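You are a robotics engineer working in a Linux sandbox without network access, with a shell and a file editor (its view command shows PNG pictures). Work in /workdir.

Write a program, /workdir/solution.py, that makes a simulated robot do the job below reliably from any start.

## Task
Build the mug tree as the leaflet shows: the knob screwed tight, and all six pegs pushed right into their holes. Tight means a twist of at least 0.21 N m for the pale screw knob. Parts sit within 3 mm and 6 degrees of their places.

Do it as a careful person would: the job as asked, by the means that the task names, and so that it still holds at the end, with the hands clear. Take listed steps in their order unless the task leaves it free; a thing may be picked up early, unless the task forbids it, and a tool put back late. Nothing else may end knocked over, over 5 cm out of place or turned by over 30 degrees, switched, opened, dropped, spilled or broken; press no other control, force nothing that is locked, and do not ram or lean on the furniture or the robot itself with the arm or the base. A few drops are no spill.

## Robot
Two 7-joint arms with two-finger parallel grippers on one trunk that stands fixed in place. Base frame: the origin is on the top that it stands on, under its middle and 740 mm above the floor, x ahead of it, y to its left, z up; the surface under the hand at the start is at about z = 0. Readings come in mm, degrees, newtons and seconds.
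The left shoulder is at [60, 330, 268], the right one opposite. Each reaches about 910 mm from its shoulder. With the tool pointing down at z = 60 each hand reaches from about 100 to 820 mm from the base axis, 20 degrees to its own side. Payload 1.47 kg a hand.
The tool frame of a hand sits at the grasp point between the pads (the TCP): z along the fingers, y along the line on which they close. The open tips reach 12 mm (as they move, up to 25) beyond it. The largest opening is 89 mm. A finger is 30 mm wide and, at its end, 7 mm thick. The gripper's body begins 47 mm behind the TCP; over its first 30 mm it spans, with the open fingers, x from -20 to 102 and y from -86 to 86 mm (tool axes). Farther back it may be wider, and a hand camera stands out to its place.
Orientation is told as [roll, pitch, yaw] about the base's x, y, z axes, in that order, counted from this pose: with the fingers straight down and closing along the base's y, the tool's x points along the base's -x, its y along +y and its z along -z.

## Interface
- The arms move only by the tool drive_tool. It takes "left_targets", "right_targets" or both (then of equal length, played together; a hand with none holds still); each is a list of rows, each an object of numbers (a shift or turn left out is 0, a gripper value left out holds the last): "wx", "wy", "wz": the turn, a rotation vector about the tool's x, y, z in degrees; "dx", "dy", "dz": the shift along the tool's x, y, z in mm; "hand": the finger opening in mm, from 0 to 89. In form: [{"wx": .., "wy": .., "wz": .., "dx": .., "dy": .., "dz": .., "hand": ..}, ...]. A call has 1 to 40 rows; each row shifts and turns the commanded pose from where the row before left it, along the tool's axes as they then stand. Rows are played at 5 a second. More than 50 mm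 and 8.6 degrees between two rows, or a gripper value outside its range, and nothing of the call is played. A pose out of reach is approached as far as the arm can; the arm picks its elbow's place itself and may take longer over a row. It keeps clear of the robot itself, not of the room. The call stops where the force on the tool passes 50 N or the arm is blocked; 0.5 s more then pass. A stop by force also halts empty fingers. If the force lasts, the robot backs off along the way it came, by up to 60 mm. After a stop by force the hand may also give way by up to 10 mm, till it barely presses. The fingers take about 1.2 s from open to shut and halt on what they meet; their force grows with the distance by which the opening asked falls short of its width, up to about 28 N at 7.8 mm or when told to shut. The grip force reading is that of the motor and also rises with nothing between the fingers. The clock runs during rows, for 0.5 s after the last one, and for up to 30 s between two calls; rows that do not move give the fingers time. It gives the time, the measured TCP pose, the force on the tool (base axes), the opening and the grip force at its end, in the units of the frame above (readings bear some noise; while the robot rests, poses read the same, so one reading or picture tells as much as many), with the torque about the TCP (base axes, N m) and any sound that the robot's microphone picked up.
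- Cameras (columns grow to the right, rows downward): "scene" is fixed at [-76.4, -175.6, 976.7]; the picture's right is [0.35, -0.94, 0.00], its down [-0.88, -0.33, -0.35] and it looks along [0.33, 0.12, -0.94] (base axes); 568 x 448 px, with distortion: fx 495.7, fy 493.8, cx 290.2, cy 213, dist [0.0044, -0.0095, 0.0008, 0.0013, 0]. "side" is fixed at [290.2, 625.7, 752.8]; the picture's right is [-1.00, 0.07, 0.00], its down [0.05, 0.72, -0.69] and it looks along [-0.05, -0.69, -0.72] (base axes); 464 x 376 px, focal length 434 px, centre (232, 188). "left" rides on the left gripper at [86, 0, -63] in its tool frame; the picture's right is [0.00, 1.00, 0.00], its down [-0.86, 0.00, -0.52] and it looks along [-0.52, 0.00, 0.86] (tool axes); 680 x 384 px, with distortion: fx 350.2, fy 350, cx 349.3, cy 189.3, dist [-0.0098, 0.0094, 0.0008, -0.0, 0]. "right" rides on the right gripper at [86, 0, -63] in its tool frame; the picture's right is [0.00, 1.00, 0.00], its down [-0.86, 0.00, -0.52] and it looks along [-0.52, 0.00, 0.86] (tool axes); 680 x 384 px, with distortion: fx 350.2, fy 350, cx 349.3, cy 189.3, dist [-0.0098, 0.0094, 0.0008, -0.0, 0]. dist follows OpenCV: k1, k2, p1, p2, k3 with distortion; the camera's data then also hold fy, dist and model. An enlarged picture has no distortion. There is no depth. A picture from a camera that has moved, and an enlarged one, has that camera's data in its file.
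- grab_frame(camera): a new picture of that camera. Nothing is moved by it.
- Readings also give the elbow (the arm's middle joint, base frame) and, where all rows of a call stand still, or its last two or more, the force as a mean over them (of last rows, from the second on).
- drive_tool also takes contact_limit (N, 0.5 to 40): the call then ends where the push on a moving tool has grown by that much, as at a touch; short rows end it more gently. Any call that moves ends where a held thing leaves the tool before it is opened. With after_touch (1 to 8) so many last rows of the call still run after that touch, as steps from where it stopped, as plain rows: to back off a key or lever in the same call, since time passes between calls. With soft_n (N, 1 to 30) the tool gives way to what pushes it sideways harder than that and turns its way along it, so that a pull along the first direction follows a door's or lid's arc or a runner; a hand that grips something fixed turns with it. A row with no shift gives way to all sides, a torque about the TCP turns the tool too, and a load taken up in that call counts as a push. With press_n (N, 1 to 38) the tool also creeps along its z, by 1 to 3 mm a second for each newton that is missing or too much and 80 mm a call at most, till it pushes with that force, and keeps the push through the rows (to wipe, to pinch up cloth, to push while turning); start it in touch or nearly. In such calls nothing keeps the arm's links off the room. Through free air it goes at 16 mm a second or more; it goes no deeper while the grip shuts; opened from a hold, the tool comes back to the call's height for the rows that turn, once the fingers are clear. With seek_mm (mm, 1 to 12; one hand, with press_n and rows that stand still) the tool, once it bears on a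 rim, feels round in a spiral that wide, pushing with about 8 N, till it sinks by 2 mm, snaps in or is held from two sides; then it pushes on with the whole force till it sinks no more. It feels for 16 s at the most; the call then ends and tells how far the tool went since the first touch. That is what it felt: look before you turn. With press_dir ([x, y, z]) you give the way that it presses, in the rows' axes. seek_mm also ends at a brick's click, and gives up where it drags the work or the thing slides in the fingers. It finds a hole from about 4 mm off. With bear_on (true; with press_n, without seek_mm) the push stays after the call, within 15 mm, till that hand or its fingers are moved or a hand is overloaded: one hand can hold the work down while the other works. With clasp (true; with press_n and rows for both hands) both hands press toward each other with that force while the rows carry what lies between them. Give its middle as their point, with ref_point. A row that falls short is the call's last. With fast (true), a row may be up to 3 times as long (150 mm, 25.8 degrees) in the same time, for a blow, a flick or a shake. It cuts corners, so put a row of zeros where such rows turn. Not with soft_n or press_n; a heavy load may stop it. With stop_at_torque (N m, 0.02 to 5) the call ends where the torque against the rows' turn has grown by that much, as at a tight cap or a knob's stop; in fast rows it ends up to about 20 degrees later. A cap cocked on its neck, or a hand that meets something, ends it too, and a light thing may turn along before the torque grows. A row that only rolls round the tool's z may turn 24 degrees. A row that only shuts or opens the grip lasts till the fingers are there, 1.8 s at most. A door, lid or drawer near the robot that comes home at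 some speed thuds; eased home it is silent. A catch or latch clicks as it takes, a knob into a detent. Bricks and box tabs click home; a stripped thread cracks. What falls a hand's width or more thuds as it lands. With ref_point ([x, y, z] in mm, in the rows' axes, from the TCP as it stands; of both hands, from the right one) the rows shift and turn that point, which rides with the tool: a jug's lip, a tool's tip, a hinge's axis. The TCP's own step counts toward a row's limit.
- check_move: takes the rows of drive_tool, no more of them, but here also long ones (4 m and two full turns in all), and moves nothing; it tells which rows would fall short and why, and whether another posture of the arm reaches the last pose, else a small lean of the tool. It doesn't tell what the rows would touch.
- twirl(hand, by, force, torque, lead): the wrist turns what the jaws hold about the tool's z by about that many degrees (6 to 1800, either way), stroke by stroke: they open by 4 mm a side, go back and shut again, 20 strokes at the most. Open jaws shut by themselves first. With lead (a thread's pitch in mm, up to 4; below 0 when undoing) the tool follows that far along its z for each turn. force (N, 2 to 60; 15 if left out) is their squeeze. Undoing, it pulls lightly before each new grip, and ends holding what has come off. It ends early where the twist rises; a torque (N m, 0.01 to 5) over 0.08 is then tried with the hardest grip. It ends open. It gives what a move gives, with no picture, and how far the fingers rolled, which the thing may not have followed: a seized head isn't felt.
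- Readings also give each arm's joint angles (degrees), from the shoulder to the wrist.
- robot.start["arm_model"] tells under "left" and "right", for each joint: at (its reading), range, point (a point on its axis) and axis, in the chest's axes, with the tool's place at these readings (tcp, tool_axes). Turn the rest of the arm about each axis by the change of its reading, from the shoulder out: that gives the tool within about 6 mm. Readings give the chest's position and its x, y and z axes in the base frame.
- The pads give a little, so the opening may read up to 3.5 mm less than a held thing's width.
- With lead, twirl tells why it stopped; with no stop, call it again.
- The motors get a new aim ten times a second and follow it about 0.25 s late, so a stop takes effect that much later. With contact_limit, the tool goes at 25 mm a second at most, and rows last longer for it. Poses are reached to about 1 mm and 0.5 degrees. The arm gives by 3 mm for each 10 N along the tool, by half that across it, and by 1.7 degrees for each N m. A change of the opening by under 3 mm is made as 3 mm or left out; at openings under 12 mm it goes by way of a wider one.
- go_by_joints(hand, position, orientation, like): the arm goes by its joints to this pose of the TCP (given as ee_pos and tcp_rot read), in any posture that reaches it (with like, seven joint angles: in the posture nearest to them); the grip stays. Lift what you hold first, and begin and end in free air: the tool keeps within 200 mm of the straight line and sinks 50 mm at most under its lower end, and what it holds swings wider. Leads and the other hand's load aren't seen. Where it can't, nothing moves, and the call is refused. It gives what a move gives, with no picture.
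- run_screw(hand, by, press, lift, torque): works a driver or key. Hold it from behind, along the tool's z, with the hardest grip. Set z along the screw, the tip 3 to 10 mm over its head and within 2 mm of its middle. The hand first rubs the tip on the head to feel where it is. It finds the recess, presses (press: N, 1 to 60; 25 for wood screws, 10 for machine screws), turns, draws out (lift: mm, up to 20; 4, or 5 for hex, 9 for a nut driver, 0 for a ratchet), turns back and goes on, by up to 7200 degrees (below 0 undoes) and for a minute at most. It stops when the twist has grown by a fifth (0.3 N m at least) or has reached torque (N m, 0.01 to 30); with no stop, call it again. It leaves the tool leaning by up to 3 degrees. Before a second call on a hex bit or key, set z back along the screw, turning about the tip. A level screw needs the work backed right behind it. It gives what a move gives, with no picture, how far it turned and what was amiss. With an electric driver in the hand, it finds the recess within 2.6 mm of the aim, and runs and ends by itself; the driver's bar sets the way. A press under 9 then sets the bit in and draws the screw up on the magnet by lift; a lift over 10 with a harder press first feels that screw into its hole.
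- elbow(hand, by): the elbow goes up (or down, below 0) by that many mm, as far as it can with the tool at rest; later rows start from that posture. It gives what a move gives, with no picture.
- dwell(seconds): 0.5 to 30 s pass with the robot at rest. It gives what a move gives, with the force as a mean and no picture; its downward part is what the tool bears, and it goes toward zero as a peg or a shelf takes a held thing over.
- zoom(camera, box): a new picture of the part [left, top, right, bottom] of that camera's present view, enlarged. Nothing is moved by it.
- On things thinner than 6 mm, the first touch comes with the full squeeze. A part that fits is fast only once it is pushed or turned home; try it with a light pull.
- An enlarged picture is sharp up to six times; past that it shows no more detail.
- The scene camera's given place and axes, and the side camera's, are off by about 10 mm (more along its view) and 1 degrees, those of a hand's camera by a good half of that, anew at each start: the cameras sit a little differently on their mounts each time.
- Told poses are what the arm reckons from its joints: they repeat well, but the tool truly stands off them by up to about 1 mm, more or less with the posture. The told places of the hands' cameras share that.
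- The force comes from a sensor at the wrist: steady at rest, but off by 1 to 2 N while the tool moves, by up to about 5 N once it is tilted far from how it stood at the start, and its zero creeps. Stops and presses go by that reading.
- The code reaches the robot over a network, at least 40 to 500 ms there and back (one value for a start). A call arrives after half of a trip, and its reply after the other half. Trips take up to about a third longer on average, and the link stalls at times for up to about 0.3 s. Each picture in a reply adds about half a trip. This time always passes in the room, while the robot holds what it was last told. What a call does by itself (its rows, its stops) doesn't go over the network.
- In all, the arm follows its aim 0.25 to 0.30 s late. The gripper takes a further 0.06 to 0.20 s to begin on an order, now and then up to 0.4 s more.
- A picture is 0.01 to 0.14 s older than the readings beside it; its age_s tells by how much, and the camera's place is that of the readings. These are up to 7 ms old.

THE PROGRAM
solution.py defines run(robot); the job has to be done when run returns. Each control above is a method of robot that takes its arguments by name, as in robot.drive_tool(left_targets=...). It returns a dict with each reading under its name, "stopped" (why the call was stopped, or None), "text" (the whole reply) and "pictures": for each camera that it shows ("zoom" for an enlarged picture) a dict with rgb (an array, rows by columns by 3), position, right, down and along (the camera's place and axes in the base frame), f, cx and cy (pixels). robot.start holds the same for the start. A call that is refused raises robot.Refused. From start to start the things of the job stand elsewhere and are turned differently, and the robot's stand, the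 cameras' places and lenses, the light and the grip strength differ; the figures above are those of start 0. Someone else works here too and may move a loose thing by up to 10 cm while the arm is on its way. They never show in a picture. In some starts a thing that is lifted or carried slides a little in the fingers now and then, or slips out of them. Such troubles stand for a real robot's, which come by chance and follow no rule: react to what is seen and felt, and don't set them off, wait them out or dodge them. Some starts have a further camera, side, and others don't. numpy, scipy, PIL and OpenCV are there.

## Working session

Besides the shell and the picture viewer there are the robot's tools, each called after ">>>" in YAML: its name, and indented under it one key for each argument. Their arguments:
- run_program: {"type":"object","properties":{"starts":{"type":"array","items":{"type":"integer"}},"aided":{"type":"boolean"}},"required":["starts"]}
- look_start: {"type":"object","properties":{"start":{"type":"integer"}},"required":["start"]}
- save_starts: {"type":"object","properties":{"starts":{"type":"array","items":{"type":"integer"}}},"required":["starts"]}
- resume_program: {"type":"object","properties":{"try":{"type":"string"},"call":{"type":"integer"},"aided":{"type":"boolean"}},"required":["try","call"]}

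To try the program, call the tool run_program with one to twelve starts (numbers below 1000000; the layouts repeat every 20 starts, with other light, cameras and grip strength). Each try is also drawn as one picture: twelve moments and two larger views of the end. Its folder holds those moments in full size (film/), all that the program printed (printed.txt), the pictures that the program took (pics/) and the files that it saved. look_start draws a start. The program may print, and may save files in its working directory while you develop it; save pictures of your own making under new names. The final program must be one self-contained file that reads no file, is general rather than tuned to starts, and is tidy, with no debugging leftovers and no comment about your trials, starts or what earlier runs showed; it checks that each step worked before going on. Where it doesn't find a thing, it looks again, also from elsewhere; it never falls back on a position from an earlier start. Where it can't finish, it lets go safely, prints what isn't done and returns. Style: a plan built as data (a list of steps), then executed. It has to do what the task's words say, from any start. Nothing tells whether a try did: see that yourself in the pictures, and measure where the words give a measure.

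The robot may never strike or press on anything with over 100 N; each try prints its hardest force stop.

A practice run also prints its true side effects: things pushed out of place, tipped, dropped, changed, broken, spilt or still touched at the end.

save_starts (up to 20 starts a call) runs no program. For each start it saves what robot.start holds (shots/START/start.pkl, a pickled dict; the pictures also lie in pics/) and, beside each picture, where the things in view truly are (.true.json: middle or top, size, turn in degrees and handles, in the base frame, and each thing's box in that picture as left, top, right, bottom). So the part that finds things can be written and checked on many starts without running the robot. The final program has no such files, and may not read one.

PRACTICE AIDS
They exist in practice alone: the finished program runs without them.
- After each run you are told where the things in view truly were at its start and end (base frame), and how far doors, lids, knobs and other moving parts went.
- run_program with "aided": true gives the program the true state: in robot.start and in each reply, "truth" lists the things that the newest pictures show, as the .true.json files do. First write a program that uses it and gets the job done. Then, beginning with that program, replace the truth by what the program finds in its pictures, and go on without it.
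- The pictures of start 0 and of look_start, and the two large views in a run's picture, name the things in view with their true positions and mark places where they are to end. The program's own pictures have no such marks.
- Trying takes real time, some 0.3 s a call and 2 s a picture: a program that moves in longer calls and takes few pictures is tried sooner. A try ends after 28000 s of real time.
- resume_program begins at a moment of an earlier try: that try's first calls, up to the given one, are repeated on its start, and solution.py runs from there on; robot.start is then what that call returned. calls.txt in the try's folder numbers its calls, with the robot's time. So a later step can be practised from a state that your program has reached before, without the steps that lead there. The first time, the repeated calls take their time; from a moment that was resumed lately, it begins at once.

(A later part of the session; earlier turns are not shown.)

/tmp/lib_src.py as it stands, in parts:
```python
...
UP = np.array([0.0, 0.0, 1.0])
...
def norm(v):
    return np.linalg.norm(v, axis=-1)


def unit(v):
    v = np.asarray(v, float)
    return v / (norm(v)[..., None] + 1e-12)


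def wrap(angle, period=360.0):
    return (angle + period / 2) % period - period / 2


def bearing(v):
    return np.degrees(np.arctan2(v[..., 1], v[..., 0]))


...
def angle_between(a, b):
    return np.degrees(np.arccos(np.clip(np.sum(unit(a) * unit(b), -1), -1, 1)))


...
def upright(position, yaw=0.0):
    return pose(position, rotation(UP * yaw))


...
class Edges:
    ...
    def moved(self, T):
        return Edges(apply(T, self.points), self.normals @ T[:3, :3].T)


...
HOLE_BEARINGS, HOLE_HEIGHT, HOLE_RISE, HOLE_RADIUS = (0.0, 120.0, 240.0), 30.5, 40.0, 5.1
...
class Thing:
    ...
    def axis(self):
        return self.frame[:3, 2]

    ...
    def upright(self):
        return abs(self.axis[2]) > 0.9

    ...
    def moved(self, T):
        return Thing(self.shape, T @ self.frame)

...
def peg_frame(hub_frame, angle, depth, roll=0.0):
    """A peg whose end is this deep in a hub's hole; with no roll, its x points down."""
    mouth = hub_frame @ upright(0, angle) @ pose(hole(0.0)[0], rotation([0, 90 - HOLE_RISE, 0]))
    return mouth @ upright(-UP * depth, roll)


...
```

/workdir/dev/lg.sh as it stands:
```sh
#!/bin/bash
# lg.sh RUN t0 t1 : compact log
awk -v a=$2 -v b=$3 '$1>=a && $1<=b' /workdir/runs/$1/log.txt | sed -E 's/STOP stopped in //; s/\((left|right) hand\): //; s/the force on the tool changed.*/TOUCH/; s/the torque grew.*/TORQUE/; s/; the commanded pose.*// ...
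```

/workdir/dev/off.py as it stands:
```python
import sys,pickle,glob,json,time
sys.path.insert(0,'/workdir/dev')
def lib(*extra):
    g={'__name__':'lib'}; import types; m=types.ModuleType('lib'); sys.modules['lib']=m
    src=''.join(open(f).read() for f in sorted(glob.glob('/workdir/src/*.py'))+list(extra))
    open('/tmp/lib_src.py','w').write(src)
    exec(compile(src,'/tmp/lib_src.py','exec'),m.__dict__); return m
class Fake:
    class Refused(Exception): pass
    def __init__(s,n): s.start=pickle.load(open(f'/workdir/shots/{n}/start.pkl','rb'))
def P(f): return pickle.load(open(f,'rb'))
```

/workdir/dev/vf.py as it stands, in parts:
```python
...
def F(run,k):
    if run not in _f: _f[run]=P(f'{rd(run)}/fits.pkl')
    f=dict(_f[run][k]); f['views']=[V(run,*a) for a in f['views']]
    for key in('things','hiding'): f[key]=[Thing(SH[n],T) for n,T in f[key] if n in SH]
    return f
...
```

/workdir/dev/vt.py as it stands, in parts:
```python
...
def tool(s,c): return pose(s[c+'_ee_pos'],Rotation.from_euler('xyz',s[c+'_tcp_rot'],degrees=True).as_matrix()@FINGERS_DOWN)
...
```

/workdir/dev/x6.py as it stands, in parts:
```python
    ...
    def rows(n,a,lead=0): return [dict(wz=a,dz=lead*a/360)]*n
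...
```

```bash
cd /workdir && cat > dev/t49.py <<'EOF'
# errors of the last sighting before each push, against the truth (mouth frame: down, side, out)
import sys,re; sys.path.insert(0,'/workdir/dev')
from vf import *
np.set_printoptions(precision=1,sign=' ')
def vec(s): return np.array([float(x) for x in s.split()])
for run in sys.argv[1:]:
    lines=open(f'runs/{run}/log.txt').read().split('\n'); rows=[]
    for i,l in enumerate(lines):
        if 'push_in>steer' in l:
            back=lines[i-9:i]
            kh=[int(re.search(r'fit#(\d+)',x)[1]) for x in back if 'measure_holes' in x][-3:]
            ags=[float(re.search(r'ag([0-9.]+)',x)[1]) for x in back if 'measure_holes' in x][-3:]
            f=F(run,kh[int(np.argmax(ags))]); hub=f['things'][0].moved(f['motion']); v=f['views'][0]
            kp=[int(re.search(r'fit#(\d+)',x)[1]) for x in back if x.endswith('measure_held')][-1]
            g=F(run,kp); peg=g['things'][0].moved(v.tool@g['motion'])
            th=min([t for t in v.truth if 'hub' in t['name']],key=lambda t:norm(np.array(t['centre'])-hub.middle))
            tp=min([t for t in v.truth if t['name'].endswith('peg')],key=lambda t:norm(np.array(t['centre'])-peg.middle))
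            ang=min(HOLE_BEARINGS,key=lambda a:abs(wrap(hub.yaw+a-bearing(peg.axis)))); M=peg_frame(hub.frame,ang,0)[:3,:3]
            eh=(hub.middle-np.array(th['centre']))@M; ep=(peg.middle-np.array(tp['centre']))@M
            thub=upright(np.array(th['centre'])-UP*25,th['yaw']); tang=min(HOLE_BEARINGS,key=lambda a:abs(wrap(th['yaw']+a-bearing(peg.axis))))
            em=(peg_frame(hub.frame,ang,0)[:3,3]-peg_frame(thub,tang,0)[:3,3])@M
            ok='STOP' not in lines[i+1]
            rows.append(np.r_[eh,em,ep,wrap(hub.yaw-th['yaw'],120),tp['tilt']-(90-np.degrees(np.arcsin(peg.axis[2]))),ok])
            if os.environ.get('ALL'): print('  ',lines[i][:7],'hub',eh,'mouth',em,'peg',ep,'rel',ep-em,'yaw %.1f tilt %.1f'%tuple(rows[-1][-3:-1]),ok,'lean %.0f'%angle_between(peg.axis,v.tool[:3,2]), 'y',v.tool[:3,1]@M, 'sight',unit(hub.middle-v.eye)@M)
    r=np.array(rows); m=r.mean(0); print(run,len(r),'hub',m[:3],'mouth',m[3:6],'peg',m[6:9],'rel',m[6:9]-m[3:6],'sd',(r[:,6:9]-r[:,3:6]).std(0),'yaw %.1f tilt %.1f ok %.2f'%tuple(m[9:]), [l[7:] for l in lines if 'MOUNT' in l][1])
EOF
python3 dev/t49.py $(cd runs; ls -d 024_* 022_start9[4679] 021_start{60,71}); ALL=1 python3 dev/t49.py 024_start109
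```

```text
021_start60 29 hub [-0.1 -0.7 -0.2] mouth [-0.1 -0.6 -0.2] peg [-0.6 -3.3  1. ] rel [-0.5 -2.8  1.2] sd [ 0.9  2.3  0.7] yaw 0.2 tilt 0.7 ok 0.31 MOUNT [-1.8  1.6  2.5] [ 0.  -0.1 -0.3] 0.81
021_start71 25 hub [ 0.4 -0.7  0.2] mouth [ 0.4 -0.6  0.2] peg [ 0.1 -3.9  0.7] rel [-0.4 -3.3  0.5] sd [ 0.7  1.6  0.6] yaw 0.1 tilt 0.3 ok 0.24 MOUNT [-2.4  3.4  1.2] [ 0.1  0.5 -0. ] 0.86
022_start94 10 hub [ 0.1 -0.6 -0.1] mouth [ 0.1 -1.1 -0.1] peg [ 0.1 -0.5 -0.7] rel [ 0.   0.6 -0.6] sd [ 0.4  1.7  1.2] yaw -1.0 tilt 0.1 ok 0.50 MOUNT [-6.7  3.1 12. ] [-0.  -0.2 -0.4] 0.76
022_start96 6 hub [ 0.2 -1.1 -1.1] mouth [ 0.2 -1.1 -1.1] peg [ 0.4 -0.5 -0.7] rel [ 0.3  0.5  0.4] sd [ 0.2  0.6  0.5] yaw 0.1 tilt -0.1 ok 1.00 MOUNT [ 4.7  3.9 -5.4] [-0.   0.   0.6] 0.92
022_start97 6 hub [ 0.7 -1.  -1. ] mouth [ 0.7 -0.9 -1. ] peg [ 0.5 -0.9 -1. ] rel [-0.2 -0.1  0. ] sd [ 0.3  0.7  0.6] yaw 0.2 tilt 0.2 ok 1.00 MOUNT [-2.5 -1.3  3.8] [ 0.2 -0.1  0.2] 0.75
022_start99 11 hub [ 0.1 -0.7 -0.1] mouth [ 0.1 -0.7 -0.1] peg [-0.1 -0.3 -0.2] rel [-0.2  0.4 -0.1] sd [ 0.3  0.5  0.3] yaw 0.1 tilt 0.1 ok 0.55 MOUNT [-6.7  0.1  5.7] [ 0.2 -0.   0.4] 0.76
024_start102 6 hub [ 0.2 -0.4 -0.4] mouth [ 0.2 -0.4 -0.4] peg [ 0.3 -0.1 -0.1] rel [ 0.2  0.4  0.3] sd [ 0.2  0.3  0.3] yaw -0.0 tilt 0.1 ok 1.00 MOUNT [-1.3  7.7  6.3] [-0.1 -0.1  0.4] 0.89
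024_start104 6 hub [-0.2 -1.1 -0.9] mouth [-0.2 -1.2 -0.9] peg [-0.3 -1.1 -1.1] rel [-0.2  0.1 -0.2] sd [ 0.3  0.6  0.4] yaw -0.3 tilt 0.0 ok 1.00 MOUNT [-2.5 -0.6  0.4] [ 0.1  0.2 -0.3] 0.78
024_start105 6 hub [ 0.3 -0.3 -0.6] mouth [ 0.3 -0.4 -0.6] peg [ 0.3  0.2 -0.2] rel [-0.   0.6  0.4] sd [ 0.3  0.3  0.3] yaw -0.2 tilt 0.1 ok 1.00 MOUNT [ 0.7  0.2  6.3] [ 0.2  0.  -0.4] 0.75
024_start106 6 hub [-0.3 -0.7 -0.4] mouth [-0.3 -0.6 -0.4] peg [-0.7 -1.  -0.5] rel [-0.3 -0.4 -0.1] sd [ 0.4  0.7  0.8] yaw 0.2 tilt 0.2 ok 1.00 MOUNT [-4.9  7.1  6.5] [ 0.1  0.   0.1] 0.87
024_start107 6 hub [ 0.7 -0.3 -1.3] mouth [ 0.7 -0.3 -1.3] peg [ 0.5  0.  -0.9] rel [-0.1  0.3  0.4] sd [ 0.4  0.7  0.4] yaw 0.1 tilt 0.1 ok 1.00 MOUNT [  2.5   4.  -12.8] [-0.1  0.3  0.5] 0.95
024_start108 6 hub [ 0.1 -0.2 -0.6] mouth [ 0.1 -0.4 -0.6] peg [ 0.  -0.  -0.2] rel [-0.   0.3  0.4] sd [ 0.2  0.5  0.4] yaw -0.4 tilt 0.3 ok 1.00 MOUNT [ 2.7  3.2 -7.9] [ 0.1  0.  -0. ] 0.92
024_start109 30 hub [ 0.7 -0.9 -0. ] mouth [ 0.7 -0.8 -0. ] peg [ 0.1 -2.7 -1.4] rel [-0.6 -1.9 -1.3] sd [ 0.6  1.3  0.4] yaw 0.1 tilt -0.1 ok 0.23 MOUNT [ 1.3 -2.2  2.1] [ 0.4 -0.1 -0.2] 0.75
024_start110 6 hub [ 0.3 -0.7 -0.4] mouth [ 0.3 -0.7 -0.4] peg [ 0.  -0.9 -1. ] rel [-0.3 -0.1 -0.6] sd [ 0.3  0.4  0.3] yaw -0.1 tilt 0.1 ok 1.00 MOUNT [-2.5 -5.3 -1.8] [ 0.2  0.  -0.1] 0.74
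024_start111 6 hub [-0.3 -1.5 -1.1] mouth [-0.3 -1.5 -1.1] peg [-0.2 -1.  -0.5] rel [ 0.1  0.6  0.6] sd [ 0.4  1.   0.7] yaw -0.0 tilt -0.0 ok 1.00 MOUNT [-1.   5.9  3.8] [-0.2  0.1 -0.8] 0.88
024_start113 6 hub [-0.8 -2.2 -0.9] mouth [-0.8 -2.1 -0.9] peg [-1.  -1.4 -0.7] rel [-0.2  0.8  0.2] sd [ 0.3  0.6  0.2] yaw 0.1 tilt 0.1 ok 1.00 MOUNT [ 1.1  4.8 -1.9] [-0.3  0.2  0.1] 0.92
024_start114 6 hub [-0.3 -0.8 -0.9] mouth [-0.3 -1.  -0.9] peg [-0.1 -0.4 -0.3] rel [ 0.2  0.6  0.6] sd [ 0.3  0.3  0.3] yaw -0.4 tilt 0.0 ok 1.00 MOUNT [  0.    1.8 -11.9] [-0.3 -0.1 -0.2] 0.94
024_start118 6 hub [ 0.7 -0.8 -0.9] mouth [ 0.7 -0.8 -0.9] peg [ 0.8 -0.2 -0.4] rel [ 0.   0.5  0.5] sd [ 0.3  0.8  0.4] yaw 0.1 tilt 0.1 ok 1.00 MOUNT [ 0.8  3.8  2. ] [-0.1  0.3 -0.3] 0.87
    541.3  hub [ 1.  -2.4 -0.1] mouth [ 1.  -2.3 -0.1] peg [ 0.7 -1.4 -1.4] rel [-0.4  0.9 -1.3] yaw 0.2 tilt -0.0 True lean 179 y [ 1. -0.  0.] sight [-0.1 -0.4 -0.9]
    614.2  hub [ 0.6  2.1 -0.9] mouth [ 0.6  1.7 -0.9] peg [ 0.7  0.8 -1.5] rel [ 0.1 -0.9 -0.6] yaw -0.7 tilt -0.8 False lean 179 y [-1.  0.  0.] sight [-0.1  0.4 -0.9]
    624.7  hub [ 0.4  1.9 -0.7] mouth [ 0.4  1.5 -0.7] peg [ 0.4  1.3 -1. ] rel [ 0.  -0.3 -0.3] yaw -0.6 tilt -0.3 False lean 179 y [-1. -0.  0.] sight [-0.1  0.4 -0.9]
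    636.0  hub [ 0.7  2.6 -0.7] mouth [ 0.7  2.3 -0.7] peg [ 0.9  1.5 -1.5] rel [ 0.2 -0.8 -0.8] yaw -0.6 tilt 0.0 False lean 179 y [-1.  0.  0.] sight [-0.1  0.4 -0.9]
    646.3  hub [ 0.5  2.3 -0.8] mouth [ 0.5  2.  -0.8] peg [ 0.3  1.4 -1.7] rel [-0.1 -0.7 -0.9] yaw -0.6 tilt -0.1 False lean 179 y [-1. -0.  0.] sight [-0.1  0.4 -0.9]
    656.4  hub [ 0.3  2.4 -0.8] mouth [ 0.3  2.  -0.8] peg [-0.2  1.4 -2.3] rel [-0.5 -0.6 -1.4] yaw -0.7 tilt 0.0 False lean 179 y [-1. -0.  0.] sight [-0.1  0.4 -0.9]
    693.5  hub [ 0.4  1.7 -1.4] mouth [ 0.4  1.7 -1.4] peg [ 1.  2. -2.] rel [ 0.6  0.3 -0.6] yaw 0.1 tilt 0.1 True lean 179 y [-1.  0.  0.] sight [-0.1  0.4 -0.9]
    762.5  hub [ 0.6  1.8 -1.1] mouth [ 0.6  1.7 -1.1] peg [ 0.8  0.8 -2. ] rel [ 0.2 -0.9 -1. ] yaw -0.2 tilt -0.2 True lean 179 y [-1.  0.  0.] sight [-0.1  0.4 -0.9]
    826.6  hub [ 0.3  2.  -0.4] mouth [ 0.3  1.6 -0.4] peg [ 0.5  2.1 -1.6] rel [ 0.1  0.5 -1.2] yaw -0.8 tilt -0.2 True lean 180 y [-1. -0. -0.] sight [-0.1  0.4 -0.9]
    896.1  hub [ 0.7 -2.5  0. ] mouth [ 0.7 -2.3  0. ] peg [-0.  -4.4 -1.4] rel [-0.7 -2.1 -1.5] yaw 0.3 tilt -0.2 False lean 142 y [ 0.9 -0.3  0. ] sight [-0.3 -0.7 -0.7]
    907.4  hub [ 0.5 -2.2  0.2] mouth [ 0.5 -2.2  0.2] peg [-0.8 -5.  -1.2] rel [-1.3 -2.9 -1.4] yaw 0.1 tilt 0.0 False lean 142 y [ 0.9 -0.3  0. ] sight [-0.3 -0.7 -0.7]
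    918.7  hub [ 0.7 -2.3  0.1] mouth [ 0.7 -2.2  0.1] peg [-0.8 -4.5 -1.6] rel [-1.5 -2.2 -1.7] yaw 0.1 tilt -0.1 False lean 142 y [ 0.9 -0.3  0. ] sight [-0.3 -0.7 -0.7]
    929.3  hub [ 0.5 -2.3  0.5] mouth [ 0.5 -2.3  0.5] peg [-1.5 -4.5 -1.1] rel [-2.  -2.2 -1.7] yaw 0.0 tilt 0.3 False lean 142 y [ 0.9 -0.3  0. ] sight [-0.3 -0.7 -0.7]
    940.4  hub [ 0.7 -2.1  0.1] mouth [ 0.7 -2.   0.1] peg [-0.6 -4.3 -1. ] rel [-1.2 -2.3 -1.2] yaw 0.1 tilt 0.0 True lean 143 y [ 0.9 -0.3 -0. ] sight [-0.3 -0.7 -0.7]
    982.3  hub [ 1.2 -2.1  0.5] mouth [ 1.2 -1.8  0.5] peg [ 0.6 -4.7 -1.2] rel [-0.6 -3.  -1.7] yaw 0.5 tilt 0.1 False lean 143 y [ 1. -0.  0.] sight [-0.1 -0.7 -0.7]
    993.0  hub [ 0.7 -1.8  1.6] mouth [ 0.7 -1.7  1.6] peg [ 0.1 -4.4 -0.6] rel [-0.6 -2.7 -2.1] yaw 0.1 tilt -0.4 False lean 143 y [ 1.  0. -0.] sight [-0.1 -0.7 -0.7]
   1004.6  hub [ 1.6 -2.2  0.2] mouth [ 1.6 -2.2  0.2] peg [ 0.9 -5.1 -1.6] rel [-0.7 -2.9 -1.8] yaw -0.1 tilt -0.0 False lean 143 y [ 1.  0.  0.] sight [-0.1 -0.7 -0.7]
   1015.4  hub [ 1.  -1.1  0.3] mouth [ 1.  -1.   0.3] peg [ 0.7 -5.2 -1.2] rel [-0.3 -4.1 -1.5] yaw 0.0 tilt 0.3 False lean 143 y [ 1.  0.  0.] sight [-0.1 -0.7 -0.7]
   1026.3  hub [ 1.1 -1.2  0.3] mouth [ 1.1 -0.9  0.3] peg [ 1.  -5.4 -1.3] rel [-0.1 -4.4 -1.6] yaw 0.6 tilt 0.2 False lean 143 y [ 1.  0.  0.] sight [-0.1 -0.7 -0.7]
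   1107.7  hub [ 1.1 -2.5 -0.3] mouth [ 1.1 -2.3 -0.3] peg [-0.  -3.1 -2.2] rel [-1.1 -0.8 -2. ] yaw 0.5 tilt 0.1 True lean 160 y [ 1. -0.  0.] sight [-0.1 -0.6 -0.8]
   1176.5  hub [ 0.3 -1.8 -0. ] mouth [ 0.3 -1.2 -0. ] peg [-1.  -4.4 -1.6] rel [-1.3 -3.1 -1.5] yaw 1.0 tilt 0.1 False lean 142 y [ 0.9 -0.3 -0. ] sight [-0.3 -0.7 -0.6]
   1187.7  hub [ 0.3 -1.9  0.4] mouth [ 0.3 -1.5  0.4] peg [-0.9 -4.5 -0.9] rel [-1.1 -3.  -1.2] yaw 0.9 tilt -0.5 False lean 142 y [ 0.9 -0.3 -0. ] sight [-0.3 -0.7 -0.6]
   1199.4  hub [ 0.7 -1.7  0.3] mouth [ 0.7 -1.2  0.4] peg [-0.9 -4.1 -0.9] rel [-1.6 -2.8 -1.3] yaw 1.0 tilt -0.2 False lean 142 y [ 0.9 -0.3 -0. ] sight [-0.3 -0.7 -0.6]
   1210.4  hub [ 0.6 -2.1  0.2] mouth [ 0.6 -1.6  0.2] peg [-0.2 -4.  -1.4] rel [-0.8 -2.4 -1.6] yaw 1.1 tilt -0.1 False lean 142 y [ 0.9 -0.3 -0. ] sight [-0.3 -0.7 -0.6]
   1221.9  hub [ 0.5 -2.   0.6] mouth [ 0.5 -1.5  0.6] peg [-0.6 -3.8 -1.4] rel [-1.1 -2.4 -2.1] yaw 1.0 tilt -0.1 False lean 142 y [ 0.9 -0.3 -0. ] sight [-0.3 -0.7 -0.6]
   1258.5  hub [ 1.2 -2.2  0.6] mouth [ 1.2 -2.3  0.6] peg [ 0.9 -4.1 -0.8] rel [-0.4 -1.8 -1.4] yaw -0.2 tilt -0.2 False lean 141 y [ 1.  0. -0.] sight [-0.1 -0.7 -0.7]
   1269.4  hub [ 0.5 -1.4 -0.1] mouth [ 0.5 -1.6 -0.1] peg [ 0.6 -3.9 -1.2] rel [ 0.1 -2.4 -1. ] yaw -0.3 tilt 0.1 False lean 141 y [ 1.  0. -0.] sight [-0.1 -0.7 -0.7]
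   1280.5  hub [ 0.9 -1.3  0.4] mouth [ 0.9 -1.4  0.4] peg [ 0.5 -3.4 -0.5] rel [-0.4 -2.  -1. ] yaw -0.2 tilt -0.1 False lean 141 y [ 1.  0. -0.] sight [-0.1 -0.8 -0.7]
   1291.2  hub [ 0.8 -1.7  0.3] mouth [ 0.8 -1.8  0.3] peg [ 0.4 -3.8 -1.4] rel [-0.4 -2.1 -1.7] yaw -0.1 tilt -0.1 False lean 140 y [ 1. -0. -0.] sight [-0.1 -0.8 -0.7]
   1302.0  hub [ 1.2 -2.6  0. ] mouth [ 1.2 -2.6  0. ] peg [ 0.4 -4.5 -1.1] rel [-0.8 -1.9 -1.1] yaw -0.0 tilt 0.1 True lean 140 y [ 1.  0.  0.] sight [-0.1 -0.8 -0.6]
024_start109 30 hub [ 0.7 -0.9 -0. ] mouth [ 0.7 -0.8 -0. ] peg [ 0.1 -2.7 -1.4] rel [-0.6 -1.9 -1.3] sd [ 0.6  1.3  0.4] yaw 0.1 tilt -0.1 ok 0.23 MOUNT [ 1.3 -2.2  2.1] [ 0.4 -0.1 -0.2] 0.75
```

```bash
cd /workdir && grep -E "fit#[0-9]+ measure_held" runs/024_start109/log.txt | awk '$1>600 && $1<612 || $1>889 && $1<894 || $1>1100 && $1<1106'; grep -E "held v" runs/024_start109/log.txt | awk '$1>880 && $1<1030' | cut -c1-100
```

```text
 607.0    fit#81 measure_held
 611.0    fit#86 measure_held
 889.6    fit#175 measure_held
 892.9    fit#180 measure_held
1100.9    fit#282 measure_held
1104.4    fit#287 measure_held
 889.6    held v112 peg [  1.4   0.   17.8] -> [ 2.4 -0.1 19. ] turn0.1 ag0.98
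 892.9    held v114 peg [ 2.4 -0.1 19. ] -> [ 2.4 -0.  19. ] turn0.0 ag0.98
 901.3    held v116 peg [ 2.4 -0.  19. ] -> [  2.3   0.1  18.9] turn0.2 ag0.98
 904.2    held v118 peg [  2.3   0.1  18.9] -> [  2.3   0.1  19. ] turn0.2 ag1.00
 912.5    held v120 peg [  2.3   0.1  19. ] -> [  2.3   0.   19. ] turn0.2 ag1.00
 915.5    held v122 peg [  2.3   0.   19. ] -> [ 2.3 -0.  19.1] turn0.1 ag1.00
 923.0    held v124 peg [ 2.3 -0.  19.1] -> [ 2.3 -0.  19.1] turn0.1 ag0.98
 926.1    held v126 peg [ 2.3 -0.  19.1] -> [ 2.3 -0.1 19.2] turn0.0 ag0.98
 934.5    held v128 peg [ 2.3 -0.1 19.2] -> [ 2.3 -0.1 19.2] turn0.1 ag0.97
 937.3    held v130 peg [ 2.3 -0.1 19.2] -> [ 2.3 -0.1 19.1] turn0.0 ag0.98
 975.4    held v134 peg [ 2.3 -0.1 19.1] -> [ 2.  -0.1 18.9] turn0.2 ag1.00
 978.9    held v136 peg [ 2.  -0.1 18.9] -> [ 2.  -0.  18.9] turn0.1 ag1.00
 986.7    held v138 peg [ 2.  -0.  18.9] -> [  2.   0.  19.] turn0.0 ag1.00
 989.8    held v140 peg [  2.   0.  19.] -> [  2.   0.  19.] turn0.0 ag1.00
 998.0    held v142 peg [  2.   0.  19.] -> [  2.    0.   18.9] turn0.0 ag1.00
1001.4    held v144 peg [  2.    0.   18.9] -> [  1.9   0.   19. ] turn0.1 ag1.00
1009.1    held v146 peg [  1.9   0.   19. ] -> [  1.9   0.1  19. ] turn0.0 ag0.97
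1012.2    held v148 peg [  1.9   0.1  19. ] -> [  1.9   0.1  19. ] turn0.1 ag1.00
1019.8    held v150 peg [  1.9   0.1  19. ] -> [  1.9   0.   19. ] turn0.0 ag1.00
1022.9    held v152 peg [  1.9   0.   19. ] -> [  1.9   0.   19.1] turn0.0 ag1.00
```

```bash
cd /workdir && grep -E "fit#" runs/024_start109/log.txt | awk '$1>872 && $1<886' | cut -c1-160; S=1 C=2 python3 dev/vf.py 024_start109 86 180 174 184
```

```text
 873.4    fit#173 inspect>confirm>settle v[110] ['peg'] d[-6.1  4.8  0. ] r[ 0.  0.  0.] -> [ 210.2 -301.     8. ] yaw0.0 ag0.94 n125
 880.3    fit#174 take>confirm>settle v[111] ['peg'] d[ 0.6  0.1  0. ] r[ 0.  0.  0.] -> [ 210.8 -300.8    8. ] yaw0.0 ag0.93 n74
```

View /workdir/dev/m.png

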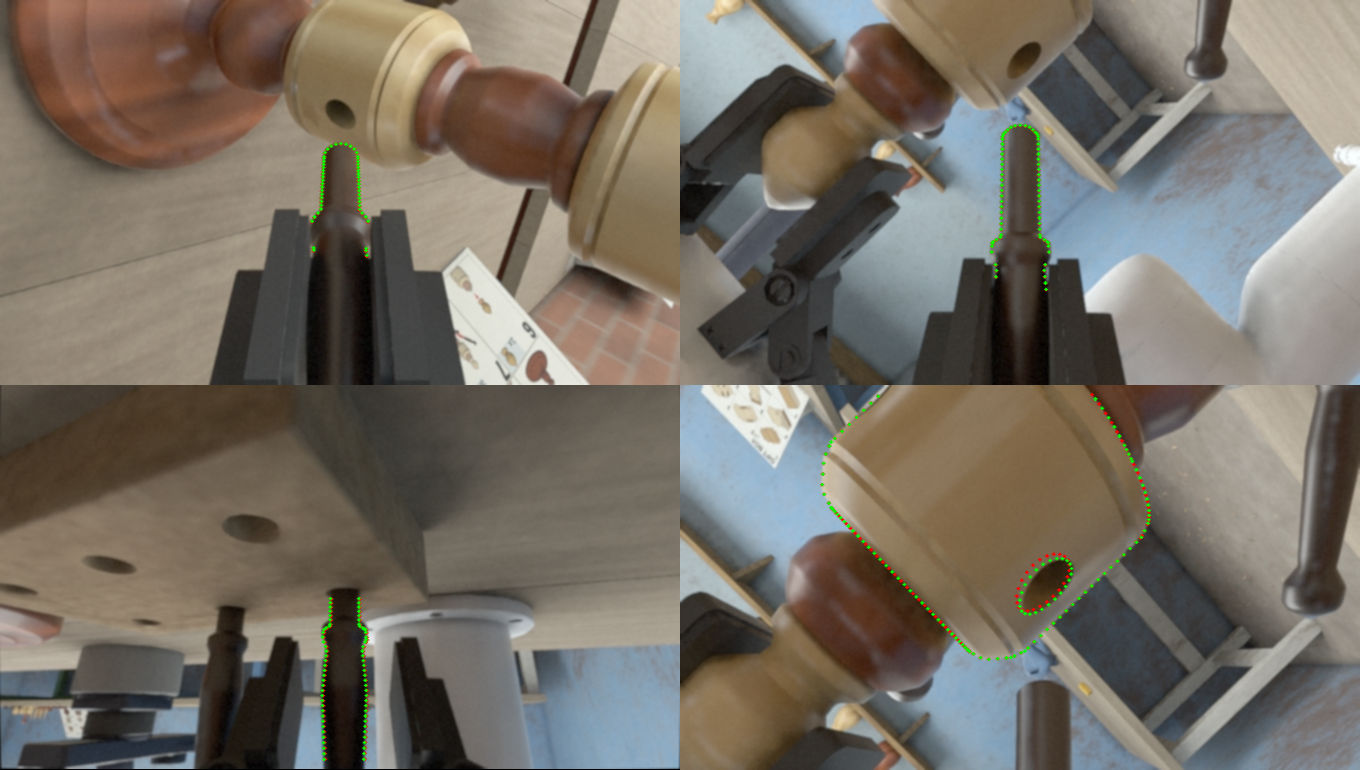

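```bash
cd /workdir && W=200 dev/lg.sh 024_start109 246 402 | grep -vE "measure_held$|PIC" | cut -c1-260 | head -70; grep STOCK runs/024_start109/log.txt | cut -c1-600
```

```text
 247.5 l stack n6 p[202.5 -24.4 366.8] F[0.4 -0.5 0.] tw-0.00 o59.7 
 247.5 fit#50 stack>see_seated v[32] ['collar'] d[1.2 -0. 3.3] r[0. 0. 0.] -> [205.4 -25.1 253.3] yaw40.0 ag1.00 n92
 247.5 ===== knob onto its thread
 252.4 l grasp_options>park>travel n14 p[318.2 430.9 408.6] F[0.1 -0.3 0.] tw-0.01 o59.7 
 257.5 r take>go>travel n12 p[428. -112.5 130.6] F[0. -0.8 1.] tw-0.00 o55.2 
 257.5 !!!!! Misjudged the knob rests otherwise than it seemed
 262.5 r grasp_options>park>travel n12 p[318.2 -428.6 410.1] F[-0.2 -0.5 0.2] tw-0.00 o55.2 
 271.1 r take>go>travel n14 p[428.1 -64.1 116.8] F[-0.7 -0.5 0.8] tw0.01 o55.2 
 271.1 fit#51 inspect>confirm>settle v[34] ['knob'] d[1.1 -4. 0.] r[0. 0. -1.4] -> [429. -139.7 15.8] yaw0.0 ag1.00 n109
 274.7 r take>steer n3 p[429.7 -81.3 85.8] F[-0.5 -0.6 0.5] tw0.01 o55.2 
 277.6 r take>steer n3 c5 p[429. -103.8 38.8] F[-0.4 -0.4 0.7] tw0.01 o55.2 
 279.1 r take>steer n3 c5 p[429. -108.2 29.9] F[-1. -0.6 0.5] tw0.01 o55.2 
 279.1 fit#52 take>confirm>settle v[35] ['knob'] d[0.1 2.7 0.] r[0. 0. 0.2] -> [429.2 -137. 15.8] yaw0.0 ag0.83 n89
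 281.3 r relocate>take>set_fingers n1 p[428.9 -107.9 30.2] F[-1. -0.8 1.] tw0.01 o31.2 
 283.2 r relocate>take n5 p[429.4 -108.2 60.6] F[-0.4 -0.7 0.2] tw0.01 o31.2 
 284.8 r relocate>take n3 p[428.4 -108.2 120.5] F[-0.1 -0.7 0.2] tw0.01 o31.2 
 289.5 r set_down>go>travel n14 p[439.5 -12.5 80.4] F[0. -1. 0.4] tw0.03 o31.2 
 289.5 held v36 knob [1.4 0. 15.2] -> [1.6 -0. 15.4] turn0.1 ag1.00
 292.5 r set_down>steer n3 c6 p[437. -12.5 43.1] F[0.1 -0.6 0.9] tw0.04 o31.2 
 294.7 r set_down>steer n5 c3 p[436.3 -13.3 27.8] F[-0.1 -0.2 1.4] tw0.04 o31.2 row 5 TOUCH
 296.4 r set_down>release>set_fingers n1 p[436.3 -13.3 27.8] F[0. -0.8 1.] tw0.03 o54.9 
 297.8 r relocate>set_down n3 p[465.5 -70. 56.9] F[0. -1. 0.9] tw0.03 o54.9 
 302.3 r grasp_options>park>travel n14 p[320.2 -429.8 410.6] F[-0.4 -0.4 0.4] tw0.01 o54.9 
 308.6 l take>go>travel n14 p[428.2 -0.3 129.2] F[0.3 -0.3 -0.1] tw-0.01 o54.3 
 308.6 fit#54 inspect>confirm>settle v[37] ['knob'] d[0.3 2.3 0.] r[0. 0. 0.] -> [429.9 2.1 0.] yaw-60.0 ag1.00 n93
 311.2 l take>steer n3 p[430. 1.8 96.9] F[0.3 -0.3 0.] tw-0.00 o54.3 
 314.2 l take>steer n3 c5 p[429.7 2.5 45.4] F[0.3 -0.2 0.4] tw0.00 o54.3 
 315.6 l take>steer n3 c5 p[430.1 2.3 35.1] F[0.6 -0.1 0.] tw-0.01 o54.3 
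 315.6 fit#55 take>confirm>settle v[38] ['knob'] d[0.8 0.7 0.] r[0. 0. 0.] -> [430.6 2.8 0.] yaw-60.0 ag0.03 n115
 315.6 !!!!! Lost the knob is not where it was
 317.2 l take>release>set_fingers n1 p[430. 2.3 35.2] F[0.6 -0.2 0.1] tw0.00 o54.3 
 318.9 l fetch>take n4 p[429.7 2.2 130.2] F[0.2 0.1 -0.7] tw-0.01 o54.3 
 322.9 l survey>views_from_above>travel n13 p[398.8 231.5 409.5] F[0.6 -0.2 0.] tw0.01 o20.4 
 326.9 l survey>views_from_above>travel n11 p[309.7 131. 409.3] F[0.6 -0.1 0.1] tw-0.02 o54.3 
 330.1 l survey>views_from_above>travel n7 p[308.3 350.6 408.9] F[0.6 -0.2 -0.3] tw-0.02 o88.5 
 332.8 l views_from_above>park>travel n4 p[318.6 430.7 408.7] F[0.7 -0.6 -0.3] tw0.00 o88.5 
 334.3 l views_from_above>park>straighten n0 {'position': [318.6, 430.7, 408.7], 'orientation': [0.3, 0.1, 90.3], 'like': [-2.87, -36.48, -10.86, 118.14, -6.49, 97.79, -102.55]} p[318.3 430.4 408.4] F
 337.8 r survey>views_from_above>travel n11 p[401. -230. 410.1] F[-0.3 -0.6 0.8] tw0.01 o19.5 
 341.7 r survey>views_from_above>travel n11 p[310.9 -129.5 410.8] F[0.1 -0.5 0.8] tw0.01 o54.9 
 344.9 r survey>views_from_above>travel n7 p[310.7 -349.7 410.8] F[-0.1 -0.3 0.5] tw0.01 o88.8 
 344.9 fit#56 place_foot>find_foot>settle v[39, 40, 41, 42, 43, 44] ['foot'] d[-1.4 1.1 0.] r[0. 0. 0.] -> [202.6 -23.9 0.] yaw0.0 ag0.51 n316
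 344.9 STOCK foot [202.6 -23.9] [('peg', 201, -211, 56, 0), ('peg', 248, -203, 56, 0), ('peg', 216, -306, 56, 0), ('peg', 208, -258, 56, 0), ('peg', 263, -298, 56, 0), ('peg', 255, -250, 56, 0), ('kno
 352.0 r grasp_options>park>travel n4 p[320.4 -429.3 410.9] F[-0.5 0.4 0.5] tw0.01 o88.8 
 357.3 l take>go>travel n13 p[383.7 70.3 130.8] F[0.9 -0.3 -0.1] tw-0.02 o54.3 
 357.3 fit#57 inspect>confirm>settle v[45] ['knob'] d[2.1 -1.1 0.] r[0. 0. 0.] -> [385.3 69.2 0.] yaw0.0 ag1.00 n92
 360.0 l take>steer n3 p[384.7 69.4 96.8] F[0.7 -0.2 -0.1] tw0.00 o54.3 
 362.9 l take>steer n3 c5 p[386.2 68.8 44.8] F[0.7 -0.4 -0.2] tw-0.00 o54.3 
 364.1 l take>steer n2 c5 p[385.1 69.2 35.2] F[0.7 -0.1 0.1] tw0.00 o54.3 
 364.1 fit#58 take>confirm>settle v[46] ['knob'] d[0.1 -0.2 0.] r[0. 0. 0.] -> [385.4 69. 0.] yaw0.0 ag0.99 n108
 366.3 l fetch>take>set_fingers n1 p[384.9 69.2 35.4] F[0.8 0.2 0.4] tw0.00 o30.9 
 368.2 l fetch>take n5 p[385.3 69.6 65.6] F[0.6 -0.4 -0.6] tw0.00 o30.9 
 369.7 l fetch>take n3 p[384.6 69.6 125.5] F[0.5 -0.3 -0.5] tw-0.01 o30.9 
 376.6 l sight_rod>go>travel n26 p[230.1 -50.9 340.8] F[0.4 0.1 -0.5] tw-0.01 o30.3 
 376.6 held v47 knob [-0.2 0. 11.4] -> [-0.6 -0.1 13.6] turn0.1 ag1.00
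 378.3 l start_knob>sight_rod n1 p[230.7 -50.9 343.9] F[0.7 0. -0.4] tw-0.01 o30.3 
 380.0 l start_knob>sight_rod n4 p[174.3 6.1 344.2] F[0.6 -0.8 -0.4] tw-0.00 o30.3 
 380.0 held v48 knob [-0.6 -0.1 13.6] -> [-0.5 -0.1 13.6] turn0.0 ag1.00
 380.0 fit#61 start_knob>sight_rod>measure_tree v[47, 48] ['rod', 'collar'] d[1.9 -1. 1.4] r[0. 0. 0.] -> [204.5 -24.9 1.4] yaw0.0 ag0.96 n232
 382.5 l thread>steer n3 p[204.5 -26.4 341.2] F[1. 0. -0.4] tw-0.01 o30.3 
 383.8 l thread>steer n1 c8 p[204.8 -23.8 328.8] F[0.5 -0.2 -0.3] tw-0.00 o30.3 
 384.9 l thread>steer n1 c8 p[205. -25.1 322.9] F[0.7 -0.2 -0.1] tw-0.00 o30.3 
 386.6 l thread>sink n4 c8 p[204.9 -25.4 314.1] F[-1.3 -1.1 2.2] tw0.02 o30.3 
 394.3 l start_knob n34 p[205. -25. 313.6] F[0.3 -3.8 5.2] tw0.02 o30.0 
 395.3 l start_knob>holds_fast n1 p[205. -24.7 313.7] F[0.4 -3.3 2.2] tw0.02 o30.0 
 396.4 l start_knob>holds_fast n1 p[204.7 -23.5 314.] F[1. -2.5 -1.4] tw0.02 o30.0 
 397.4 l start_knob>holds_fast n1 p[204.2 -23.1 313.6] F[0.7 -0.6 -7.7] tw0.01 o30.0 
 398.5 l start_knob>holds_fast n1 p[204.4 -23.6 313.7] F[1. -0.6 -5.6] tw0.00 o30.0 
 400.9 l start_knob>release>set_fingers n1 p[205.2 -24.4 313.4] F[0.5 -0.4 0.1] tw0.00 o54.9 
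 400.9 ===== knob tight
 400.9 fit#62 tighten_knob>over_knob>measure_tree v[49] ['hub', 'collar', 'knob'] d[1.5 -0. -2.2] r[0. 0. 0.] -> [206. -24.9 197.8] yaw-78.3 ag0.80 n275
  33.0 STOCK foot [199.6 -24.5] [('peg', 201, -211, 56, 0), ('peg', 248, -204, 56, 0), ('peg', 216, -305, 56, 0), ('spacer', 292, 283, 26, 0), ('peg', 208, -258, 56, 0), ('peg', 255, -250, 56, 0), ('peg', 263, -296, 56, 0), ('collar', 385, 126, 10, 0), ('knob', 426, -113, 24, 0), ('hub', 244, 150, 25, 57), ('hub', 114, 125, 25, -53), ('mallet', 598, -548, 122, 0)] leaflet (array([ 530.,  290.]), np.float64(18.0)) wall (array([ 1.,  0.,  0.]), np.float64(810.0))
 344.9 STOCK foot [202.6 -23.9] [('peg', 201, -211, 56, 0), ('peg', 248, -203, 56, 0), ('peg', 216, -306, 56, 0), ('peg', 208, -258, 56, 0), ('peg', 263, -298, 56, 0), ('peg', 255, -250, 56, 0), ('knob', 383, 70, 24, 0), ('mallet', 598, -548, 122, 0)] leaflet (array([ 530.,  290.]), np.float64(18.0)) wall (array([ 1.,  0.,  0.]), np.float64(810.0))
```

```bash
cd /workdir && J=1 W=220 dev/lg.sh 024_start107 136 156 | grep -vE "measure_held$|PIC"; J=1 W=220 dev/lg.sh 024_start107 412 450 | grep -vE "measure_held$|PIC"; grep -c REFUSED runs/024_*/log.txt; grep -h "stops so far" runs/024_*/log.txt | tail -2 | cut -c1-400
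```

```text
 137.3 l stack n6 p[420. 354.5 210.4] F[-0.1 -1.2 -0.5] tw-0.01 o59.9 J[-4 6 -11 114 16 93 21] 
 137.3 fit#16 stack>see_seated v[16] ['spacer'] d[0.3 0.4 0.6] r[0. 0. 0.] -> [336.2 280.9 148.6] yaw40.0 ag0.96 n158
 137.3 ===== upper hub onto the rod, its holes between the lower ones
 141.3 l grasp_options>park>travel n11 p[138.6 570.2 410.1] F[-0.5 -0.1 0.2] tw-0.00 o59.9 J[-15 -51 -28 120 -22 107 -40] 
 142.4 l grasp_options>park>straighten n0 {'position': [138.6, 570.2, 410.1], 'orientation': [0.1, 0.2, 179.9], 'like': [-19.81, -48.82, -25.77, 119.7, -19.82, 105.22, -42.85]} p[138.5 570.5 410.6] F[-0.2 -0.2 0.2] tw-0.
 142.4 REFUSED left take>go>travel [180.1 330.4 125.2] [-0.4 -0.4 -0.8] 8 left hand would fall short: row 7, 8 (row 7: the arm would meet the robot's body; short by 20.0 mm and 0.0 degrees; another posture of the arm rea
 142.4 REFUSED left take>go>travel [180.1 330.4 125.2] [-0.4 -0.4 -0.8] 8 left hand would fall short: row 7, 8 (row 7: the arm would meet the robot's body; short by 16.0 mm and 0.0 degrees; another posture of the arm rea
 142.4 REFUSED left take>go>travel [180.1 330.4 125.2] [-0.4 -0.4 -0.8] 9 left hand would fall short: row 8, 9 (row 8: the arm would meet the robot's body; short by 15.0 mm and 0.0 degrees; another posture of the arm rea
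 142.4 REFUSED left take>go>travel [180.1 330.4 125.2] [-0.4 -0.4 -0.8] 10 left hand would fall short: row 9, 10 (row 9: the arm would meet the robot's body; short by 16.0 mm and 0.0 degrees; another posture of the arm r
 142.4 !!!!! NoWay the left arm finds no way
 149.0 l take>go>travel n12 p[229.1 355.8 112.8] F[-0.2 -0.9 -0.3] tw-0.02 o82.1 J[-16 -18 -2 156 7 76 9] 
 149.0 fit#17 inspect>confirm>settle v[17] ['hub'] d[-1.8 -1.4 0.] r[0. 0. 0.] -> [174.8 325.5 0.] yaw-7.5 ag0.96 n127
 152.3 l take>steer n3 p[210. 344.9 85.7] F[-0.2 -1. -0.5] tw-0.02 o82.1 J[-15 -18 -2 162 8 70 9] 
 155.1 l take>steer n3 c5 p[184.9 331.3 43.7] F[0. -1. -0.5] tw-0.01 o82.1 J[-14 -15 -1 169 10 60 8] 
 412.4 l tighten_knob>stand_off n3 p[338.6 280.8 375.5] F[-0.9 0. 0.1] tw0.00 o55.1 J[-39 -45 29 124 20 97 118] 
 413.6 r tighten_knob>stand_off n2 p[373.4 217.1 46.3] F[-0.6 1.2 -0.1] tw-0.02 o59.7 J[33 48 12 98 80 58 -141] 
 415.9 l tighten_knob>stand_off n0 {'seconds': 1.5} p[338.6 280.7 375.5] F[-0.7 0.1 0.1] tw-0.00 o55.1 J[-39 -45 29 124 20 97 118] 
 415.9 r tighten_knob>stand_off n0 {'seconds': 1.5} p[373.6 217.3 46.4] F[-0.5 1.1 -0.2] tw-0.01 o59.7 J[33 48 12 98 80 58 -141] 
 417.5 r tighten_knob>stand_off n3 p[406.3 161.1 72.6] F[-0.5 0.7 -0.3] tw-0.01 o59.7 J[27 42 10 102 76 64 -140] 
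 417.5 ===== lower peg 1
 421.1 l take_peg>park>travel n11 p[138.3 570.2 411.] F[-0.9 0.2 0.2] tw0.00 o55.1 J[-37 -44 -18 120 -13 102 36] 
 427.2 r go>park>travel n19 p[321.3 -430.3 408.4] F[0.1 0.3 -0.1] tw-0.02 o59.7 J[-1 -37 -12 118 -7 98 -102] 
 427.2 !!!!! NoWay the right arm finds no way
 430.9 l reach_for_knob>go>travel n11 p[336.6 278.9 370.1] F[-0.9 0.2 0.1] tw0.00 o55.1 J[-8 -38 12 126 7 92 32] 
 430.9 fit#53 reach_for_knob>over_knob>measure_tree v[37] ['hub', 'collar', 'knob'] d[0.5 2.9 -0.1] r[0. 0. 0.] -> [338.7 281.9 199.9] yaw0.5 ag0.98 n253
 432.4 l reach_for_knob>steer n1 p[339.7 282.4 347.8] F[-1.1 0. 0.] tw-0.00 o55.1 J[-8 -39 12 130 8 88 31] 
 434.9 l reach_for_knob>steer n3 c5 p[338.7 281.9 304.7] F[-0.8 0.2 0.2] tw0.01 o55.1 J[-8 -40 13 138 8 82 31] 
 438.1 l present_hole>turn_tree>set_fingers n1 p[338.6 282. 304.6] F[-0.8 0.2 0.3] tw0.01 o55.1 J[-8 -40 13 138 8 82 31] 
 438.1 fit#54 turn_tree>over_knob>measure_tree v[38] ['hub', 'collar', 'knob'] d[0.6 -0.3 -0.7] r[0. 0. 0.] -> [339.3 281.6 199.3] yaw0.5 ag0.97 n258
 439.6 l turn_tree>steer n1 p[339.5 281.7 304.7] F[-0.9 -0.1 -0.1] tw0.01 o55.1 J[-7 -40 12 138 8 82 30] 
 441.2 l present_hole>turn_tree>set_fingers n1 p[339.4 281.6 304.8] F[-0.7 -0.6 0.3] tw-0.00 o31.3 J[-7 -40 12 138 8 82 30] 
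 442.5 l present_hole>turn_tree>bear_down n2 {'press_n': 12.0, 'press_dir': [0.0, -0.01, 1.0], 'bear_on': True} p[339.6 281.6 304.8] F[-6. 0.8 13.4] tw-0.01 o31.3 J[-7 -40 12 138 8 81 30] 
 449.6 r take>go>travel n14 p[260.4 4. 168.1] F[0.4 0.2 0.] tw-0.01 o29.7 J[25 -13 33 139 9 52 -53] 
 449.6 fit#55 inspect>confirm>settle v[39] ['peg'] d[2.1 -0.1 0.] r[0. 0. 0.] -> [262.2 4.2 8.] yaw0.0 ag0.95 n101
runs/024_start102/log.txt:0
runs/024_start104/log.txt:0
runs/024_start105/log.txt:0
runs/024_start106/log.txt:0
runs/024_start107/log.txt:7
runs/024_start108/log.txt:0
runs/024_start109/log.txt:0
runs/024_start110/log.txt:0
runs/024_start111/log.txt:3
runs/024_start113/log.txt:0
runs/024_start114/log.txt:0
runs/024_start118/log.txt:0
```

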